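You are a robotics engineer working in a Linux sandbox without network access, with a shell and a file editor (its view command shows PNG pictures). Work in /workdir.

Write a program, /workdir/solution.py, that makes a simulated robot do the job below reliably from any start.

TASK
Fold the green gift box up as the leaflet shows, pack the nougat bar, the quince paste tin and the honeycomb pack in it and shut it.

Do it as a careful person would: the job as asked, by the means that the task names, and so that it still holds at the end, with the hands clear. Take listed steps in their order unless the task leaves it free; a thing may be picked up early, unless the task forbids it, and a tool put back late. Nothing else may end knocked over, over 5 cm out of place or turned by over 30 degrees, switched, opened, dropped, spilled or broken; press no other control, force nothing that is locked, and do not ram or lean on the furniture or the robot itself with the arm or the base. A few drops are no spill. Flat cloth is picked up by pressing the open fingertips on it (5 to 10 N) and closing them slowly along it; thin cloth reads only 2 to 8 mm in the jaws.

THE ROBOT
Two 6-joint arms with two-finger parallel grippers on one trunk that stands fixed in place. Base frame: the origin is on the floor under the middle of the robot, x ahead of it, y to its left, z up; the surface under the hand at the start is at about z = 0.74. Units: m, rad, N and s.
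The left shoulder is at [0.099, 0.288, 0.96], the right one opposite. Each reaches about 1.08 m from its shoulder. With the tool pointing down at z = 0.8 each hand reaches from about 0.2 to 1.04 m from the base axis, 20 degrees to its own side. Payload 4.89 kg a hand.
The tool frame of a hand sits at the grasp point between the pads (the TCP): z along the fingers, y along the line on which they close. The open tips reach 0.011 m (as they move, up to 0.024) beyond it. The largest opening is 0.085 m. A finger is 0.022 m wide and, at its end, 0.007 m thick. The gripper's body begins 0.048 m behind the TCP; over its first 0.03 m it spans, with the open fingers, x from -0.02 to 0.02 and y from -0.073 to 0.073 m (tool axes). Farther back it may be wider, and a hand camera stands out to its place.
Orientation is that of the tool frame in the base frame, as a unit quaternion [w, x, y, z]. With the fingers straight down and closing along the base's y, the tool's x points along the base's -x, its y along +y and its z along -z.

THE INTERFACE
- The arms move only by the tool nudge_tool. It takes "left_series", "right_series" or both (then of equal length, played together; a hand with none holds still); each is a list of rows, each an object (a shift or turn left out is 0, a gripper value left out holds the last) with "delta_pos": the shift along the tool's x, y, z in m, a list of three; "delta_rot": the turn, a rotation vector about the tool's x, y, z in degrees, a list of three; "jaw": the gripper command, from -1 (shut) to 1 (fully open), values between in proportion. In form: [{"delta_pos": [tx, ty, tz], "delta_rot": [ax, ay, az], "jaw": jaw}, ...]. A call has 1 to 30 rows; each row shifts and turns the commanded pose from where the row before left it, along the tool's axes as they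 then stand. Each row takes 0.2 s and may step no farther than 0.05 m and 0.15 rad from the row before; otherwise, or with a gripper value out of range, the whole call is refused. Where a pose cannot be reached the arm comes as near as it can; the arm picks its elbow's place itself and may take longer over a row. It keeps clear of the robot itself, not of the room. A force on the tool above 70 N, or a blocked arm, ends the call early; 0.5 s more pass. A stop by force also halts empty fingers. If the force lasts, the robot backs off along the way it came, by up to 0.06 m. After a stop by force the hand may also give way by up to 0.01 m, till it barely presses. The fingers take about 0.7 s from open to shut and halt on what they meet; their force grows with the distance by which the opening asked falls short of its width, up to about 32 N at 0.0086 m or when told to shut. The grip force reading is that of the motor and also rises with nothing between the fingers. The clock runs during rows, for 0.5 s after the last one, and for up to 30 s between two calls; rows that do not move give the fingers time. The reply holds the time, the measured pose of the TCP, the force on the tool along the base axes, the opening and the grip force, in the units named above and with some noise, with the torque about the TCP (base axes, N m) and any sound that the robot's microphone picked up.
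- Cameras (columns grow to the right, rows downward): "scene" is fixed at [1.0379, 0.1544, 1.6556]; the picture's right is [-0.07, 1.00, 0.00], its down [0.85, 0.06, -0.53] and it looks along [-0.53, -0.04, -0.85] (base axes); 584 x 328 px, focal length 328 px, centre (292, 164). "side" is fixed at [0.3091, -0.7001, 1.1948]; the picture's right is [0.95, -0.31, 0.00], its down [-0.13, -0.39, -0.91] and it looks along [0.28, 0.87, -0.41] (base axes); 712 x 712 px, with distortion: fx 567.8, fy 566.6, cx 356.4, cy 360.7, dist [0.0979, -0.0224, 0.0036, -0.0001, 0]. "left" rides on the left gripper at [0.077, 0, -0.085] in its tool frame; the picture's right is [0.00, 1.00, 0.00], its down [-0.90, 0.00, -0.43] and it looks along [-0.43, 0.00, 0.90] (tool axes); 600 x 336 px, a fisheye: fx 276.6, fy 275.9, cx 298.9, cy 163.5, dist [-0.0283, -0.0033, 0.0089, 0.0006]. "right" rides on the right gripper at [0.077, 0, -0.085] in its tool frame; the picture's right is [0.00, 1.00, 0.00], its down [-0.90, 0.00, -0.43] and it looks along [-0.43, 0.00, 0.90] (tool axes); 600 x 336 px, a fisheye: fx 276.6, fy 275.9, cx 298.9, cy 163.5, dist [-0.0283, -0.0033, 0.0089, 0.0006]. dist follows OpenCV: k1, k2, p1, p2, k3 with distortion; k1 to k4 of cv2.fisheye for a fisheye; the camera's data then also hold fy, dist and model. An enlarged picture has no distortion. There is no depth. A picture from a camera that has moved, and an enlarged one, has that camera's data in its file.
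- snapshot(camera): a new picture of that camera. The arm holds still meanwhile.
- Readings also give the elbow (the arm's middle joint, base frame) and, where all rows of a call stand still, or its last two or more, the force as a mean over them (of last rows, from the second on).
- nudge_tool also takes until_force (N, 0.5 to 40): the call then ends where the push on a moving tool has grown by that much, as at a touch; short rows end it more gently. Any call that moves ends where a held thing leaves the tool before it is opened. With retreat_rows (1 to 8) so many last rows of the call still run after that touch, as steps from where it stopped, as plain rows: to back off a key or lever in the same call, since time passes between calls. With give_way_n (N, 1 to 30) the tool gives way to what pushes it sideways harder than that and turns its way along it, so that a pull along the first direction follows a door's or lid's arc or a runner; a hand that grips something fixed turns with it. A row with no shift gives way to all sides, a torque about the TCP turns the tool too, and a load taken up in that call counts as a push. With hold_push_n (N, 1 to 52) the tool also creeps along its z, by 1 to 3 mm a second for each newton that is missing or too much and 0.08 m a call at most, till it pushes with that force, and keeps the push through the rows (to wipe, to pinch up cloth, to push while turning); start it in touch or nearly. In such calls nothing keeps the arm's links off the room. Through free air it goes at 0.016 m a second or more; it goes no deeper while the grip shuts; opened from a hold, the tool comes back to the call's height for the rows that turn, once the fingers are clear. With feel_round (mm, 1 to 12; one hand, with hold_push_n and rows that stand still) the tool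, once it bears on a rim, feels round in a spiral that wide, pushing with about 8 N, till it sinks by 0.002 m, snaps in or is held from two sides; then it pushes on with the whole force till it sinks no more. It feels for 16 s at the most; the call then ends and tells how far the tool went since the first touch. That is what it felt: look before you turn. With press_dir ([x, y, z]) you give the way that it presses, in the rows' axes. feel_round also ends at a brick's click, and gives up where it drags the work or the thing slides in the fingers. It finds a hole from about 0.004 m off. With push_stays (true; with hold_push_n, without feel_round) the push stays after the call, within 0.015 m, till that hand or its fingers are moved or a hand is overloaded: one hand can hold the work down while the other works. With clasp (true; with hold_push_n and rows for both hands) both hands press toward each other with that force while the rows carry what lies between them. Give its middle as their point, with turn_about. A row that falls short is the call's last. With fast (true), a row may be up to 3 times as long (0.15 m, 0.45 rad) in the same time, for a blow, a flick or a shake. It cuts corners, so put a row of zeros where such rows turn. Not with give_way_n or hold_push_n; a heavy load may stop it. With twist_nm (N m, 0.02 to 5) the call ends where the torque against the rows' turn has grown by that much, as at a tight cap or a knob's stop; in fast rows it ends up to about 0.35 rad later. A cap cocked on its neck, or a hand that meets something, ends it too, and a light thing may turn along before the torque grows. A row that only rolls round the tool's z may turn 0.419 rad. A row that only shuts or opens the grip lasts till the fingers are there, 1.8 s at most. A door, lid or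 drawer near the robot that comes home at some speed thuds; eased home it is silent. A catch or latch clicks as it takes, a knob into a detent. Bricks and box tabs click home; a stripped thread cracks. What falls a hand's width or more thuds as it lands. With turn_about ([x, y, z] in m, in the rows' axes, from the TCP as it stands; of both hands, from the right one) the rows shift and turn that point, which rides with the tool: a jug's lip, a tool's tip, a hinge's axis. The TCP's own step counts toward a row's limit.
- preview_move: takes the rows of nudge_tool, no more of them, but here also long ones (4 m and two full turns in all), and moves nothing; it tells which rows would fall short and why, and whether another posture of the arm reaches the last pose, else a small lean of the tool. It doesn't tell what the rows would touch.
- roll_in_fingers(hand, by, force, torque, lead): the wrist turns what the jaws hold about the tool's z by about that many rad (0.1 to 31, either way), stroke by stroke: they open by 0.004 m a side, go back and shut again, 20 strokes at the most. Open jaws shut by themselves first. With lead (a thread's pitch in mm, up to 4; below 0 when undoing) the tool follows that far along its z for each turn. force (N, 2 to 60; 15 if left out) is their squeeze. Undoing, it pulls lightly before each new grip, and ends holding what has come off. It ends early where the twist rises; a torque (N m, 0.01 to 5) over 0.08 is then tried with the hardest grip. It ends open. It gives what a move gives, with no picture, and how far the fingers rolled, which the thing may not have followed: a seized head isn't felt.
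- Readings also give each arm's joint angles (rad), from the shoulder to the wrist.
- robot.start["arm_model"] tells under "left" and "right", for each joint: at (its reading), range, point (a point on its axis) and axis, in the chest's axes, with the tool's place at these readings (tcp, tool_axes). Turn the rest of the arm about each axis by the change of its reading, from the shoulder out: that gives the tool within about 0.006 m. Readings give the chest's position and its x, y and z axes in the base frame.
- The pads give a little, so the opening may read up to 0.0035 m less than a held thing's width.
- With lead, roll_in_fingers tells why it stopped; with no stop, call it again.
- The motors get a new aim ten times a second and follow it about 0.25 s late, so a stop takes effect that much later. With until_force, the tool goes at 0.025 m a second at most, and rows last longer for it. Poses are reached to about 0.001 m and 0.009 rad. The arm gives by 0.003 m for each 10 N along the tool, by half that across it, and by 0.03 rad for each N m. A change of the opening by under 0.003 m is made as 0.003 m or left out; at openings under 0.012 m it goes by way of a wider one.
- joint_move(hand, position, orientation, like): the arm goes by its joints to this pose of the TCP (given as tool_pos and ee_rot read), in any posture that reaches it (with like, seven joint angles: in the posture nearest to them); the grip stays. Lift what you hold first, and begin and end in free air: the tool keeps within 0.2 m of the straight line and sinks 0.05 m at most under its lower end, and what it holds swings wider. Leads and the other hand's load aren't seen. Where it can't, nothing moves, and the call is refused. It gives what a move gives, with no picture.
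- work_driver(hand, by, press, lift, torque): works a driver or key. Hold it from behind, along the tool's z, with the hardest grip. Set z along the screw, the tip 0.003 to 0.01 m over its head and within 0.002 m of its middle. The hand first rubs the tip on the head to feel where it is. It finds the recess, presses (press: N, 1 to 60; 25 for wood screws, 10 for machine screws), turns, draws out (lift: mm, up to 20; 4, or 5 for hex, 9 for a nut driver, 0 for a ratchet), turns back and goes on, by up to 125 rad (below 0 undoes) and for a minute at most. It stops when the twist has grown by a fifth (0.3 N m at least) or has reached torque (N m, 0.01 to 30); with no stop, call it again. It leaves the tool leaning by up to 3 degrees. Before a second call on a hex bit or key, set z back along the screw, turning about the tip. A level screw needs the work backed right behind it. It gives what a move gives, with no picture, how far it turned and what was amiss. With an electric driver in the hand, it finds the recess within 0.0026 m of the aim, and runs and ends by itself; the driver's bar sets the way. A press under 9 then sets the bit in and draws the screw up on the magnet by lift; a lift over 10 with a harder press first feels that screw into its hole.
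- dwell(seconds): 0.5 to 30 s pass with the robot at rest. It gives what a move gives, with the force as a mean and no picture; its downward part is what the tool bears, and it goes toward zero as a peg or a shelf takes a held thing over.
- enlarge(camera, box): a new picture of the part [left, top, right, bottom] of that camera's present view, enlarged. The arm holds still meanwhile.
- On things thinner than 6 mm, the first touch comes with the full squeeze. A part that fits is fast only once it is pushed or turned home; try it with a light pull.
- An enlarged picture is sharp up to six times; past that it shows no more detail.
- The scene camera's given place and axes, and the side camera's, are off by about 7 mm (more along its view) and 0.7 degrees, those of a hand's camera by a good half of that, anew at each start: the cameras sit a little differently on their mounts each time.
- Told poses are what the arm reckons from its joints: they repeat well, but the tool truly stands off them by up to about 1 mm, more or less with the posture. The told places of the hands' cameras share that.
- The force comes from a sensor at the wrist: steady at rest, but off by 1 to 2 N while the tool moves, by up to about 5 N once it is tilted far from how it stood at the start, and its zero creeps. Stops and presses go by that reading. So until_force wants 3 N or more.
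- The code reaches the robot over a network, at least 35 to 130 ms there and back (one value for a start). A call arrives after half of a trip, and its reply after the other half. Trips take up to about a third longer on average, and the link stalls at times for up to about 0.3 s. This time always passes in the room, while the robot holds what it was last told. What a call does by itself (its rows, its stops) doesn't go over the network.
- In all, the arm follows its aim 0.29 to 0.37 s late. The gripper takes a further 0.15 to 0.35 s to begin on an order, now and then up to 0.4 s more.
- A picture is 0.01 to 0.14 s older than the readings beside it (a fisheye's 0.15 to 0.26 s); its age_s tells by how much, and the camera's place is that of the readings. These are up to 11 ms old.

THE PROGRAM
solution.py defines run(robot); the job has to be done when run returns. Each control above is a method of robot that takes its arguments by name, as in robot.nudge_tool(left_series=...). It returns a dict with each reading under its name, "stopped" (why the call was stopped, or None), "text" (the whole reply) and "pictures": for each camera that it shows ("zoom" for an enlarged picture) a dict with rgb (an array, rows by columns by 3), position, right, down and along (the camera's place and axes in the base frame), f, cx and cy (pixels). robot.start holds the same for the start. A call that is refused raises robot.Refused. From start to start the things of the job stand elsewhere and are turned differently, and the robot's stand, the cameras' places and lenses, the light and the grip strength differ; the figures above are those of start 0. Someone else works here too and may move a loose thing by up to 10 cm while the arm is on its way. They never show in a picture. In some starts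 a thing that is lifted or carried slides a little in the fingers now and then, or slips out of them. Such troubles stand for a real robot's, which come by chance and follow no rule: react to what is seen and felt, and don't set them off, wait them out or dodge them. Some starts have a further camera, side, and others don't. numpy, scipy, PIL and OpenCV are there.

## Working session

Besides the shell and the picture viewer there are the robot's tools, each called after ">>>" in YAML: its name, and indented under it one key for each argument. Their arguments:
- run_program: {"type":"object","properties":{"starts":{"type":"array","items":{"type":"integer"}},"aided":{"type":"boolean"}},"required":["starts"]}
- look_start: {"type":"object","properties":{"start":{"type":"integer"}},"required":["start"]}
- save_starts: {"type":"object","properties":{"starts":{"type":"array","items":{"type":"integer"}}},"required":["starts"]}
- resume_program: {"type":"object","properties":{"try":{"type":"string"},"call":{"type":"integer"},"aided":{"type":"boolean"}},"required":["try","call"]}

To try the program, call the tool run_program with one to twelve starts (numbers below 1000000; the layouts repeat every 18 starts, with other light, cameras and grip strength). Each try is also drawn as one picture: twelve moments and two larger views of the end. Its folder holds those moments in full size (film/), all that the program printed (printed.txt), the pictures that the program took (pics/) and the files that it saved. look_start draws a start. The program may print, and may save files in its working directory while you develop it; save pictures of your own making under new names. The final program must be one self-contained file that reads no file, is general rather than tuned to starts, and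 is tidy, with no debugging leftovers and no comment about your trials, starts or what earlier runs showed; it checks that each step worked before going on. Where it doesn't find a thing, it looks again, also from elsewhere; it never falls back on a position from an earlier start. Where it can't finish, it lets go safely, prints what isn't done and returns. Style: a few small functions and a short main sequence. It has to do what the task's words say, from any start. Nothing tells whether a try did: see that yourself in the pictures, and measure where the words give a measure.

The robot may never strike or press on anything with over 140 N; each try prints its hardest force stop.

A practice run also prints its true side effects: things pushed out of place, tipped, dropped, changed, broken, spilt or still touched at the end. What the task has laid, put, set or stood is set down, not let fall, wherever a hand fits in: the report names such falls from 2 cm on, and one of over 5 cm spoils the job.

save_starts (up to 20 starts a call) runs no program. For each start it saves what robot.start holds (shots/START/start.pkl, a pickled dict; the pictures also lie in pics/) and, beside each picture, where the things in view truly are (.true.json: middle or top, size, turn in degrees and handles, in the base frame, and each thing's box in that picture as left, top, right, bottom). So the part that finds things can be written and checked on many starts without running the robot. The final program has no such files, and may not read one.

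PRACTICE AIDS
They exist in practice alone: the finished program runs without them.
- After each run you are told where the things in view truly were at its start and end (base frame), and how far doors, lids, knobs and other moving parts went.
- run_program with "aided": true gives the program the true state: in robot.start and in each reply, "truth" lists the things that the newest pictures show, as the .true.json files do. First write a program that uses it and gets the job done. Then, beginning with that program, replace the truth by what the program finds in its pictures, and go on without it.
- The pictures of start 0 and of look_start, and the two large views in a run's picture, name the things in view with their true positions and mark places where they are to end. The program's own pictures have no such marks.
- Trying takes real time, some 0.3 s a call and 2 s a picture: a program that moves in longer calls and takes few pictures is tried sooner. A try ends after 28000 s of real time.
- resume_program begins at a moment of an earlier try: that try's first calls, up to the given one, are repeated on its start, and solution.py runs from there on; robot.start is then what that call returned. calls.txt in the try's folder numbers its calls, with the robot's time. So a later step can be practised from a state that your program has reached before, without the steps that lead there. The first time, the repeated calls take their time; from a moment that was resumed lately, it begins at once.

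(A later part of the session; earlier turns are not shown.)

```bash
cd /workdir; ls; ls dev dev/src dev/rep; wc -l dev/src/*.py dev/*.py dev/rep/*.py; cat dev/src/a_motion.py
```

```text
__pycache__
dev
pics
runs
shots
solution.py
start0
dev:
cam.py
dbg.py
e1.py
e2.py
e3.py
e4.py
e5.py
e6.py
e7.py
e8.py
last.sh
lib.py
mk.sh
rep
roll.py
sheet.py
sim.py
src

dev/rep:
c1.py
c2.py
cl.py
clear.py
h.py
t1.py
t2.py
t3.py
t4.py
t5.py
t6.py

dev/src:
a_motion.py
c_fold.py
d_place.py
e_lid.py
  192 dev/src/a_motion.py
  183 dev/src/c_fold.py
   29 dev/src/d_place.py
   75 dev/src/e_lid.py
   20 dev/cam.py
   33 dev/dbg.py
   19 dev/e1.py
   22 dev/e2.py
   19 dev/e3.py
   58 dev/e4.py
  102 dev/e5.py
   11 dev/e6.py
   35 dev/e7.py
    8 dev/e8.py
   83 dev/lib.py
   40 dev/roll.py
   13 dev/sheet.py
  287 dev/sim.py
   19 dev/rep/c1.py
   29 dev/rep/c2.py
   42 dev/rep/cl.py
   25 dev/rep/clear.py
   20 dev/rep/h.py
   12 dev/rep/t1.py
   15 dev/rep/t2.py
    8 dev/rep/t3.py
   24 dev/rep/t4.py
    7 dev/rep/t5.py
    4 dev/rep/t6.py
 1434 total
import re
from collections import namedtuple

import cv2
import numpy as np
from scipy.optimize import least_squares
from scipy.spatial.transform import Rotation

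LEFT, RIGHT = 1, -1                       # a hand, and the sign of y on its side
NAME = {LEFT: "left", RIGHT: "right"}
DOWN = np.diag([-1.0, 1.0, -1.0])         # fingers down, closing along y
TIP = 23.3                                # shut fingertips beyond the TCP
FULL = 85.0                               # largest opening
GIVE_ALONG, GIVE_ACROSS = 0.37, 0.18      # the arm's give in mm per newton

Pose = namedtuple("Pose", "tip axes gap")


class Trouble(Exception):
    """A step has not worked and cannot be put right."""


def sin(degrees):
    return np.sin(np.radians(degrees))


def cos(degrees):
    return np.cos(np.radians(degrees))


def turn(x=0.0, y=0.0, z=0.0):
    """The matrix of a rotation vector given in degrees."""
    return Rotation.from_rotvec([x, y, z], degrees=True).as_matrix()


def wrap(degrees, period=360.0):
    return (degrees + period / 2) % period - period / 2


class Frame:
    """A place and heading on the table, with z up from its top."""

    def __init__(self, x, y, z, yaw=0.0):
        self.origin = np.array([x, y, z], float)
        self.yaw = yaw
        self.axes = turn(z=yaw)

    def world(self, points):
        return self.origin + np.asarray(points, float) @ self.axes.T

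    def local(self, points):
        return (np.asarray(points, float) - self.origin) @ self.axes

    def moved(self, x=0.0, y=0.0, yaw=0.0):
        return Frame(*self.world([x, y, 0]), self.yaw + yaw)

    def pose(self, x, y, z, lean=(0, 0), spin=0, gap=0, finger=0):
        """Fingertips at x, y, z; the hand spun about the upright, then leant toward +x and +y."""
        axes = self.axes @ turn(-lean[1], lean[0]) @ turn(z=spin) @ DOWN
        return fingertip_at(self.world([x, y, z]), axes, gap, finger)


def fingertip_at(point, axes, gap, finger):
    """The pose with the point between the fingertips, or at the one on the +1 or -1 side of the tool's y."""
    reach = np.sqrt(57.5 ** 2 - (gap / 2 - 5.65) ** 2) - 34
    return Pose(point - axes @ [0, finger * (gap / 2 + 2.5), reach - TIP], axes, gap)


def shifted(pose, by):
    return pose._replace(tip=pose.tip + by)


def raised(pose, height):
    return shifted(pose, np.array([0, 0, height]))


def backed(pose, distance):
    return shifted(pose, -distance * pose.axes[:, 2])


def swung(pose, point, axis, degrees):
    """The pose turned about a line."""
    matrix = turn(*degrees * np.asarray(axis))
    return Pose(point + matrix @ (pose.tip - point), matrix @ pose.axes, pose.gap)


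def opened(pose, gap):
    return pose._replace(gap=gap)


class Arms:
    """Moves both hands through lists of poses and keeps the newest readings."""

    def __init__(self, robot):
        self.robot = robot
        self.reply = robot.start
        self.heard = ""
        self.left_over = {}
        self.aim = {hand: self.pose(hand)._replace(gap=FULL) for hand in NAME}

    def read(self, hand, what):
        return np.array(self.reply[f"{NAME[hand]}_{what}"], float)

    def pose(self, hand):
        axes = Rotation.from_quat(np.roll(self.read(hand, "ee_rot"), -1)).as_matrix()
        tip = 1000 * self.read(hand, "tool_pos") + TIP * axes[:, 2]
        return Pose(tip, axes, 1000 * float(self.read(hand, "width")))

    def force(self, hand):
        return self.read(hand, "mean force" if f"{NAME[hand]}_mean force" in self.reply else "force")

    def call(self, control, **arguments):
        self.reply = getattr(self.robot, control)(**arguments)
        self.heard += self.reply["text"]
        return self.reply

    def wait(self, seconds=0.5):
        self.call("dwell", seconds=seconds)

    def move(self, paths, step=45.0, **options):
        """Plays {hand: poses}, pose by pose together, at `step` mm a row; gives what stopped it, if anything."""
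        tracks = {hand: [self.aim[hand]] for hand in paths}
        for index in range(max(map(len, paths.values()))):
            goals = {hand: path[min(index, len(path) - 1)] for hand, path in paths.items()}
            count = max(rows_needed(tracks[hand][-1], goals[hand], step) for hand in paths)
            for hand, goal in goals.items():
                start = tracks[hand][-1]
                tracks[hand] += [between(start, goal, k / count) for k in range(1, count + 1)]
        series = {NAME[hand] + "_series": list(map(row, track[:30], track[1:31])) for hand, track in tracks.items()}
        stopped = self.call("nudge_tool", **series, **options)["stopped"]
        done = int(re.search(r"row (\d+)", stopped)[1]) if stopped and "row " in stopped else 30
        for hand, track in tracks.items():
            self.settle(hand, track[:done + 1][-1], stopped)
        self.left_over = {hand: track[done + 1:] or track[-1:] for hand, track in tracks.items()}
        if stopped:
            for hand in set(NAME) - set(paths):
                self.left_over[hand] = [self.aim[hand]]
                self.settle(hand, self.aim[hand], stopped)
        if stopped or len(track) <= 31:
            return stopped
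        return self.move(self.left_over, 48, **options)

    def settle(self, hand, aim, stopped):
        """Rows are relative, so the aim of a free or stopped hand is tied to its reading again."""
        now = self.pose(hand)
        if stopped or np.linalg.norm(self.force(hand)) < 6:
            if not stopped and np.linalg.norm(now.tip - aim.tip) > 5: dbg('OFF ' + NAME[hand] + str(now.tip - aim.tip) + self.reply['text'][:300])
            off = stopped or np.linalg.norm(turn_between(aim, now)) > 2
            aim = Pose(now.tip, now.axes if off else aim.axes, aim.gap)
        self.aim[hand] = aim

    def go(self, paths, step=45.0):
        """As move, for a way on which nothing should stop the hands; card may slide through the fingers."""
        stopped = self.move(paths, step)
        for _ in range(4):
            if stopped and "left the tool" in stopped:
                dbg('SLID')
                stopped = self.move(self.left_over, step)
        if stopped:
            raise Trouble(f"a move was stopped: {stopped}")


def centre(pose):
    return pose.tip - TIP * pose.axes[:, 2]


def turn_between(a, b):
    return Rotation.from_matrix(a.axes.T @ b.axes).as_rotvec(degrees=True)


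def between(a, b, share):
    return Pose(a.tip + share * (b.tip - a.tip), a.axes @ turn(*share * turn_between(a, b)),
                a.gap + share * (b.gap - a.gap))


def rows_needed(a, b, step):
    return int(np.ceil(max(1, np.linalg.norm(b.tip - a.tip) / step, np.linalg.norm(turn_between(a, b)) / 8.4)))


def row(a, b):
    return {"delta_pos": (a.axes.T @ (centre(b) - centre(a)) / 1000).tolist(),
            "delta_rot": turn_between(a, b).tolist(),
            "jaw": float(np.clip(2 * b.gap / FULL - 1, -1, 1))}


def pressing(pose, newtons):
    """The aim at which fingertips that touch at `pose` press straight down with that force."""
    along = pose.axes[:, 2]
    load = np.array([0, 0, -newtons])
    return shifted(pose, GIVE_ACROSS * load + (GIVE_ALONG - GIVE_ACROSS) * along * (along @ load))
```

```bash
cd /workdir; cat dev/src/c_fold.py
```

```text
CARD, WALL = 3.0, 65.0
HALF_X, HALF_Y = 66.5, 108.3              # from the middle of the base to its creases
ROLL_Y, FLAP_Y = 175.0, 243.0             # the side flap's top fold and its edge, lying flat
DOUBLE_Y = 104.9                          # the middle of a finished side wall
BITE_STIFFNESS = 2.4                      # N per mm of a fingertip pushing sideways
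PAD = 10.8                                # half the width of a finger


def hold(arms, hand, box, x, y, lean=(0, 0), spin=0, via=(), force=22, others=None):
    """Pins the card to the table with one hand; gives the pose at which it touches."""
    touch = box.pose(x, y, CARD + 6 * sin(np.hypot(*lean)), lean, spin)
    arms.go({hand: [*via, raised(touch, 10)], **(others or {})})
    arms.go({hand: [touch, pressing(touch, force)]}, step=10)
    return touch


def swing(hinge, angle, radius, behind, sense):
    """Distance and height of a point `behind` a flap that points along `sense` when flat."""
    return (hinge + sense * (radius * cos(angle) + behind * sin(angle)),
            CARD / 2 + radius * sin(angle) - behind * cos(angle))


def behind_flap(box, hinge, length, angle, lean, y, out=0.0):
    """The right hand's fingers, leaning toward the robot, behind the edge of a flap that points that way."""
    edge = np.array(swing(hinge, angle, length + out, CARD / 2, -1))
    slope = max(angle, 90 - lean)
    x, z = edge - 14 * np.array([-cos(slope), sin(slope)]) - np.interp(angle, [40, 70], [10, 7]) * np.array([cos(lean), sin(lean)])
    return box.pose(x, y, z, (-lean, 0), 90)


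def start_back_crease(arms, box):
    """With the back wall pinned, lifts all that lies before it by the overhanging front edge."""
    def pusher(angle, out=0):
        return behind_flap(box, HALF_X, 2 * HALF_X + WALL, angle, 34, -55, out)

    touch = hold(arms, LEFT, box, 92, 30, (12, 15), via=[box.pose(92, 30, 110, (12, 15))],
                 others={RIGHT: [raised(pusher(0, 18), 110), pusher(-2, 18)]})
    arms.go({RIGHT: [pusher(-2), pusher(0), pusher(4)] + [pusher(a) for a in (12, 23, 34, 45, 56, 68)]}, step=25)
    dbg('lifted')
    arms.go({RIGHT: [pusher(a) for a in (56, 44, 32, 22)]})
    touch = box.pose(28, 50, CARD + 2, (10, 18))
    arms.go({LEFT: [raised(arms.aim[LEFT], 20), raised(touch, 35)]})
    arms.go({LEFT: [raised(touch, 18), raised(touch, 5)], RIGHT: [pusher(6, 2), pusher(-2, 6)]}, step=25)
    arms.go({LEFT: [touch, pressing(touch, 30)], RIGHT: [pusher(-2, 12), pusher(-2, 18)]}, step=10)
    dbg('held')


def raise_front_wall(arms, box):
    def pusher(angle, out=0):
        return behind_flap(box, -HALF_X, WALL, angle, np.interp(angle, [80, 170], [34, 12]), -45, out)

    arms.go({RIGHT: [pusher(-5, 18), pusher(-5)]}, step=30)
    arms.go({RIGHT: [pusher(a) for a in np.linspace(0, 164, 14)]}, step=16)
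    arms.wait(4)
    dbg('over')
    arms.go({RIGHT: [pusher(a) for a in np.linspace(150, 75, 5)] + [pusher(65, 35)]}, step=25)
    dbg('released')


def lever(box, angle, y=-73):
    """The right hand's fingers behind the far end of the lid, which stands at that angle with the back wall."""
    x, z = swing(HALF_X, angle, 212, np.interp(angle, [0, 90, 130], [36, 16, 12]), 1)
    return box.pose(x, y, max(z, 12), (0, -np.interp(angle, [30, 90, 130], [52, 42, 25])))


def raise_back_wall(arms, box):
    def on_wall(angle, radius, behind=9):
        x, z = swing(HALF_X, angle, radius, behind, 1)
        return box.pose(x, -45, z, (15, -12))

    hold(arms, LEFT, box, -15, 160, (0, 42), force=26,
         via=[raised(arms.aim[LEFT], 25), box.pose(15, 110, 35, (8, 30)), box.pose(0, 160, 30, (5, 38))],
         others={RIGHT: [raised(arms.aim[RIGHT], 60), box.pose(-60, -230, 130, (-10, -30), 45), box.pose(200, -240, 100, (0, -45))]})
    arms.go({RIGHT: [lever(box, 12, -150), lever(box, 12)]})
    dbg('under')
    arms.go({RIGHT: [lever(box, a) for a in range(20, 131, 10)] + [on_wall(132, 130), on_wall(132, 54)]}, step=40)
    dbg('on wall')
    arms.go({RIGHT: [on_wall(a, 54, 6) for a in (140, 148, 156, 162)]}, step=8)
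    arms.wait(4)
    dbg('over')
    arms.go({RIGHT: [on_wall(a, r) for a, r in ((150, 54), (135, 60), (130, 120))] + [lever(box, a) for a in range(120, 69, -10)] + [lever(box, 65, -150), box.pose(130, -230, 150, (0, -35))]}, step=35)
    dbg('released')


def fold_ear(arms, box, side, end):
    """The hand of that side sweeps the ear at that end round till it nearly lies against its wall."""
    def at(x, y, lean_x=-12, lean_y=30, z=12):
        return box.pose(end * x, side * y, z, (end * lean_x, side * lean_y))

    def behind(angle, radius):
        away = 14
        return at(HALF_X - radius * sin(angle) + away * cos(angle), 105 + radius * cos(angle) + away * sin(angle),
                  np.interp(angle, [0, 60, 150], [2, -6, -10]), np.interp(angle, [0, 90], [40, 47 if end > 0 else 35]))

    arms.go({side: [at(80, 240, 0, 35, 90), at(118, 200, 0, 38, 14), at(115, 150, 2, 40)]})
    arms.go({side: [behind(a, 45) for a in range(0, 151, 15)] + [behind(156, 45)]}, step=14)
    arms.wait(3)
    dbg('ear')
    arms.go({side: [behind(a, 45) for a in (135, 110, 85)] + [at(20, 150, -5, 40, 14), at(20, 200, 0, 35, 70)]}, step=25)
    dbg('released')


def take_over(arms, hand, box):
    """This hand pins the base while the other one leaves it."""
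    lean = (-8, hand * 8)
    arms.go({hand: [raised(arms.aim[hand], max(0, 110 - box.local(arms.aim[hand].tip)[2])), box.pose(-15, hand * 190, 120, lean)],
             -hand: [raised(arms.aim[-hand], 110)]})
    return hold(arms, hand, box, -5, hand * 25, lean, via=[box.pose(-15, hand * 25, 110, lean)],
                others={-hand: [box.pose(-15, -hand * 210, 120, (-8, -hand * 15))]})


def right_back_wall(arms, box):
    """Folding the ears makes the back wall lean out; a push on the lid stands it up again."""
    arms.go({RIGHT: [box.pose(110, -235, 150, (0, -38)), lever(box, 64, -170), lever(box, 64)]})
    arms.go({RIGHT: [lever(box, a) for a in (76, 88, 100, 100, 88, 76)]}, step=25)
    arms.go({RIGHT: [lever(box, 72, -170), box.pose(60, -250, 150, (0, -30))]})
    dbg('righted')


def lift_side_flap(arms, box, side):
    """Bites on the edge of the flat side flap and bends its end up; gives the box's place as it was felt."""
    def lifter(angle, bite):
        y, z = swing(ROLL_Y, angle, FLAP_Y - ROLL_Y - bite, CARD / 2, 1)
        return box.pose(-5, side * (y + PAD), z, spin=-90 * side)

    arms.go({side: [raised(lifter(0, -12), 70), raised(lifter(0, -12), 8), lifter(0, -12)]})
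    free = arms.force(side)
    for bite in np.arange(-2, 15, 2.0):
        arms.go({side: [lifter(0, bite)]}, step=5)
        push = side * (arms.force(side) - free) @ box.axes[:, 1]
        if push > 5:
            break
    else:
        raise Trouble(f"the edge of the {NAME[side]} flap was not felt")
    dbg(f'bite {bite} {push:.1f}')
    box = box.moved(y=-side * (bite - push / BITE_STIFFNESS))
    arms.go({side: [lifter(a, 4.5) for a in (0, 0, 3, 8, 15, 25, 35, 45, 60)] + [lifter(58, -25)]}, step=12)
    dbg('lifted')
    return box


def at_side(box, side, y, z, lean=0, gap=0, x=-33, back=19):
    """A hand over that side wall, leaning outward and toward the robot; y and z are those of its inner fingertip."""
    axes = box.axes @ turn(-side * lean) @ turn(y=-back) @ DOWN
    return fingertip_at(box.world([x, side * y, z]), axes, gap, -side if gap else 0)


def roll_side_wall(arms, box, side):
    """Stands the outer wall up and rolls the inner wall down over the ears; ends pinching the three."""
    def at(*place, **options):
        return at_side(box, side, *place, **options)

    ramp = ((275, 45, 50), (262, 14, 50), (246, 14, 50), (228, 30, 50), (208, 52, 47), (185, 75, 45), (150, 95, 45),
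            (110, 104, 42), (75, 102, 35), (62, 90, 25), (59, 77, 20))
    arms.go({side: [at(*place, x=-5, back=0) for place in ramp]}, step=20)
    dbg('pass 1')
    arms.go({side: [at(66, 96, 28), at(120, 112, 40), at(175, 105, 46), at(222, 82, 46), at(212, 74, 46, 62)]}, step=30)
    arms.go({side: [at(*place, 62) for place in ((180, 81, 46), (155, 94, 45), (130, 102, 43), (102, 105, 41), (72, 103, 40))]}, step=14)
    dbg('upright')
    pinch = at(DOUBLE_Y, 36)
    arms.go({side: [at(61, 92, 31, 58), at(57, 77, 20, 54), at(65, 55, 8, 43.5), at(80, 40, 0, 28), opened(pinch, 20), opened(pinch, 13)]}, step=4.5)
    arms.go({side: [pinch] * 4})
    dbg(f'pinched {arms.pose(side).gap:.1f}')


def lock_side_wall(arms, box, side):
    """The other hand keeps the inner wall's foot in place while this one presses its tabs home from above."""
    def foot(y, z):
        return box.pose(-1, side * y, z, (-1, -side * 43))

    loose, top = opened(at_side(box, side, DOUBLE_Y, 36), 19), at_side(box, side, 103.5, 74)
    arms.go({-side: [raised(arms.aim[-side], 20), foot(40, 18), foot(85, 10.5)]})
    arms.go({-side: [foot(96.5, 10), foot(96.5, 7.1), pressing(foot(96.5, 7.1), 22)]}, step=5)
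    dbg('foot')
    arms.go({side: [loose, raised(loose, 48), raised(top, 12)]})
    arms.heard = ""
    for force in (38, 52):
        arms.go({side: [top, pressing(top, force), pressing(top, force)]}, step=4)
        dbg(f'top {force} z {arms.pose(side).tip[2]-740:.1f}')
        if "click" in arms.heard:
            break
    arms.go({side: [raised(top, 16), at_side(box, side, 160, 130, 15)], -side: [foot(92, 14), foot(40, 60)]}, step=30)
    dbg('off')
```

```bash
cd /workdir; cat dev/src/d_place.py dev/src/e_lid.py; cat dev/roll.py; cat dev/mk.sh
```

```text
THICK = 18.0


def over(good, height, gap):
    """The hand astride a good's short side."""
    return good.pose(0, 0, height, spin=wrap(good.yaw, 180) - good.yaw, gap=gap)


def take(arms, hand, good, width):
    arms.go({hand: [over(good, 60, width + 20), over(good, 25, width + 20)]})
    arms.go({hand: [over(good, 3, width + 20)] + [over(good, 3, width - 2.5)] * 2}, step=12)
    dbg(f'taken {arms.pose(hand).gap:.1f} {arms.read(hand, "gripper_force"):.1f}')


def park(arms, hand, good, width, place):
    take(arms, hand, good, width)
    gap = arms.aim[hand].gap
    arms.go({hand: [over(good, 28, gap), over(place, 28, gap), over(place, 8, gap)]}, step=30)
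    dbg(f'carried {arms.pose(hand).gap:.1f}')
    arms.go({hand: [over(place, 3.5, gap)] + [over(place, 3.5, width + 16)] * 2 + [over(place, 90, width + 16)]}, step=30)


def pack(arms, hand, good, width, box, layer):
    take(arms, hand, good, width)
    gap, place, floor = arms.aim[hand].gap, box.moved(-3, 0, 90), CARD + layer * THICK
    arms.go({hand: [over(good, 100, gap), over(place, 100, gap), over(place, floor + 12, gap)]}, step=35)
    dbg(f'carried {arms.pose(hand).gap:.1f}')
    arms.go({hand: [over(place, floor + 4, gap)] + [over(place, floor + 4, width + 6)] * 2 + [over(place, 110, width + 6)]}, step=20)
    dbg('packed')
LID_HINGE = np.array([68.5, 0.0, 66.5])   # the crease between back wall and lid
LID, WING_Y = 129.8, 97.4                 # the lid's length, and where its wings join it


def on_lid(box, angle, along, below=0.0, y=0.0):
    """A point of the lid, which has come down from upright by that angle."""
    return box.world(LID_HINGE + turn(y=-angle) @ [-below, y, along])


def crease_tuck(arms, box):
    """Pinches the tuck flap of the upright lid and bends it forward."""
    grip = Pose(on_lid(box, -1, LID + 28, y=-30), box.pose(0, 0, 0, spin=90).axes, 0)
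    hinge, across = on_lid(box, -1, LID), box.axes[:, 1]
    bent = [swung(grip, hinge, across, -angle) for angle in range(0, 65, 8)]
    arms.go({RIGHT: [raised(opened(grip, 50), 60), opened(grip, 50)]})
    arms.go({RIGHT: [grip] * 3})
    dbg(f'tuck pinched {arms.pose(RIGHT).gap:.1f}')
    arms.go({RIGHT: bent})
    arms.wait(2)
    dbg('tuck bent')
    arms.go({RIGHT: [*bent[:3:-1], opened(bent[4], 24), backed(opened(bent[4], 24), 55)]})
    dbg('released')


def enter_wings(arms, box):
    """Both hands pinch a wing, fold it in and bring the lid down till the wings are between the side walls."""
    def holding(side, fold=0, angle=0):
        grip = Pose(on_lid(box, 0, 82, y=side * (WING_Y + 40)), box.pose(0, 0, 0, (0, side * 8), -90 * side).axes, 0)
        grip = swung(grip, on_lid(box, 0, 0, y=side * WING_Y), [0, 0, side], fold)
        return swung(grip, on_lid(box, 0, 0), box.axes[:, 1], -angle)

    arms.go({side: [backed(opened(holding(side), 44), 70), opened(holding(side), 44)] for side in NAME})
    arms.go({side: [holding(side)] * 3 for side in NAME})
    dbg(f'wings pinched {arms.pose(RIGHT).gap:.1f} {arms.pose(LEFT).gap:.1f}')
    arms.go({side: [holding(side, fold) for fold in range(8, 97, 8)] for side in NAME})
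    dbg('wings folded')
    arms.go({side: [holding(side, 96, angle) for angle in range(4, 49, 4)] for side in NAME})
    dbg('wings in')
    loose = {side: opened(holding(side, 96, 48), 18) for side in NAME}
    arms.go({side: [loose[side], backed(loose[side], 45), shifted(backed(loose[side], 60), box.axes @ [0, side * 70, 40])] for side in NAME}, step=25)
    dbg('released')


def on_tuck(box, angle, fold, radius):
    """A point on the outer face of the tuck flap."""
    return on_lid(box, angle, LID + radius * cos(fold) + 3 * sin(fold), radius * sin(fold) - 3 * cos(fold), -25)


def enter_tuck(arms, box):
    """One finger folds the tuck flap in, the other brings the lid down till the flap is behind the front wall."""
    def astride(angle, fold, lean, gap=56, radius=44):
        return fingertip_at(on_tuck(box, angle, fold, radius), box.pose(0, 0, 0, (-lean, 0), 90).axes, gap, 1)

    pin = box.pose(-5, 107.5, 70, (0, 22))
    arms.go({LEFT: [box.pose(-5, 190, 150, (0, 22)), box.pose(-5, 125, 110, (0, 22)), raised(pin, 8)], RIGHT: [raised(astride(42, 10, 5), 40)]})
    arms.go({LEFT: [pin, pressing(pin, 20)]}, step=8)
    dbg('pinned')
    arms.go({RIGHT: [astride(42, fold, np.interp(fold, [10, 110], [0, 22])) for fold in range(10, 111, 10)]}, step=8)
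    dbg('tuck folded')
    arms.go({RIGHT: [astride(angle, 111, angle - 36, 50, 38) for angle in range(46, 73, 2)]}, step=6)
    dbg('tuck in')
    away = opened(arms.aim[RIGHT], 64)
    arms.go({RIGHT: [backed(away, 50)]}, step=20)
    dbg('released')


def press_lid(arms, box):
    def pusher(angle, above=0):
        return Pose(on_lid(box, angle, 105, -CARD / 2 - above, -25), box.pose(0, 0, 0, (0, -12), 90).axes, 0)

    arms.go({RIGHT: [pusher(60, 30), pusher(66, 5)]})
    arms.go({RIGHT: [pusher(angle) for angle in (70, 80, 86, 92)]}, step=6)
    dbg('pressed')
    arms.go({RIGHT: [pusher(90, 10), pusher(90, 80)], LEFT: [raised(arms.aim[LEFT], 15), raised(arms.aim[LEFT], 80)]}, step=20)
    dbg('shut')
def lever(box, angle, y=-73):
    x, z = swing(HALF_X, angle, 212, np.interp(angle, [0, 90, 130], [36, 16, 12]), 1)
    return box.pose(x, y, max(z, 12), (0, -np.interp(angle, [30, 90, 130], [52, 42, 25])))
def nudge_lid(arms, box, to=100):
    arms.go({RIGHT: [box.pose(110, -235, 150, (0, -38)), lever(box, 64, -170), lever(box, 64)]})
    arms.go({RIGHT: [lever(box, a) for a in (76, 88, to)]}, step=25); dbg('nudged')
    arms.go({RIGHT: [lever(box, a) for a in (88, 76)] + [lever(box, 72, -170), box.pose(60, -250, 150, (0, -30))]}); dbg('left')
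RX, RL, HX, HL = -33, -19, -1, (-1, 43)
RAMP=((246, 14, 50), (228, 30, 50), (208, 52, 47))
def roll3(arms, box, side):
    def at(y, z, lean, gap=0, x=RX, back=RL):
        axes = box.axes @ turn(-side * lean) @ turn(y=back) @ DOWN
        reach = np.sqrt(57.5 ** 2 - (gap / 2 - 5.65) ** 2) - 34
        return Pose(box.world([x, side * y, z]) - axes @ [0, -side * (gap / 2 + 2.5) * (gap > 0), reach - TIP], axes, gap)
    arms.go({side: [at(*p, 0, -5, 0) for p in ((275, 45, 50), (262, 14, 50), *RAMP, (185, 75, 45), (150, 95, 45), (110, 104, 42), (75, 102, 35), (62, 90, 25), (59, 77, 20))]}, step=20)
    dbg('pass 1')
    arms.go({side: [at(*p) for p in ((66, 96, 28), (120, 112, 40), (175, 105, 46), (222, 82, 46))] + [at(212, 74, 46, 62)]}, step=30)
    dbg('open')
    arms.go({side: [at(*p, 62) for p in ((180, 81, 46), (155, 94, 45), (130, 102, 43), (102, 105, 41), (72, 103, 40))]}, step=14); dbg('upright')
    need(arms, side, 'outer wall', 78)
    arms.go({side: [at(*p) for p in ((61, 92, 31, 58), (57, 77, 20, 54))]}, step=6); dbg('level')
    arms.go({side: [at(65, 55, 8, 43.5)]}, step=4); dbg('120')
    arms.go({side: [at(80, 40, 0, 28)]}, step=4); dbg('150'); need(arms, side, 'inner wall', 118)
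    shut = at(104.9, 36, 0)
    arms.go({side: [shut._replace(gap=20), shut._replace(gap=13)]}, step=4); dbg(f'nearly {arms.pose(side).gap:.1f}')
    arms.go({side: [shut]}); dbg(f'shut gap {arms.pose(side).gap:.1f}')
    def foot(y, z): return box.pose(HX, side * y, z, (HL[0], -side * HL[1]))
    arms.go({-side: [raised(arms.aim[-side], 18), foot(40, 16), foot(85, 10)]}); dbg('near foot')
    arms.go({-side: [foot(96.5, 10), foot(96.5, 7.1), pressing(foot(96.5, 7.1), 18)]}, step=5); dbg('foot')
    arms.go({side: [shut._replace(gap=19)]}); dbg('opened')
    arms.go({side: [raised(shut._replace(gap=19), 50), at(103.5, 86, 0)]}); dbg('above')
    return at
def press_top(arms, at, side, forces=(0, 14, 21, 28, 35, 46)):
    for f in forces:
        arms.go({side: [pressing(at(103.5, 74, 0), f)]}, step=5); dbg(f'top {f} z {arms.pose(side).tip[2]-740:.1f}')
    arms.go({side: [at(103.5, 90, 0), at(150, 130, 15)]}); dbg('off')
    arms.go({-side: [raised(arms.aim[-side], 10), backed(raised(arms.aim[-side], 10), 40)]}, step=15); dbg('free')
def need(arms, side, part, least):
    T={t['name']:t for t in arms.reply['truth']}; a=T.get(f'green gift box {NAME[side]} {part}',{}).get('now',999)
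    if a<least: raise Trouble(f'{part} {a}')
#!/bin/bash
cd /workdir; cat "$@" > solution.py
```

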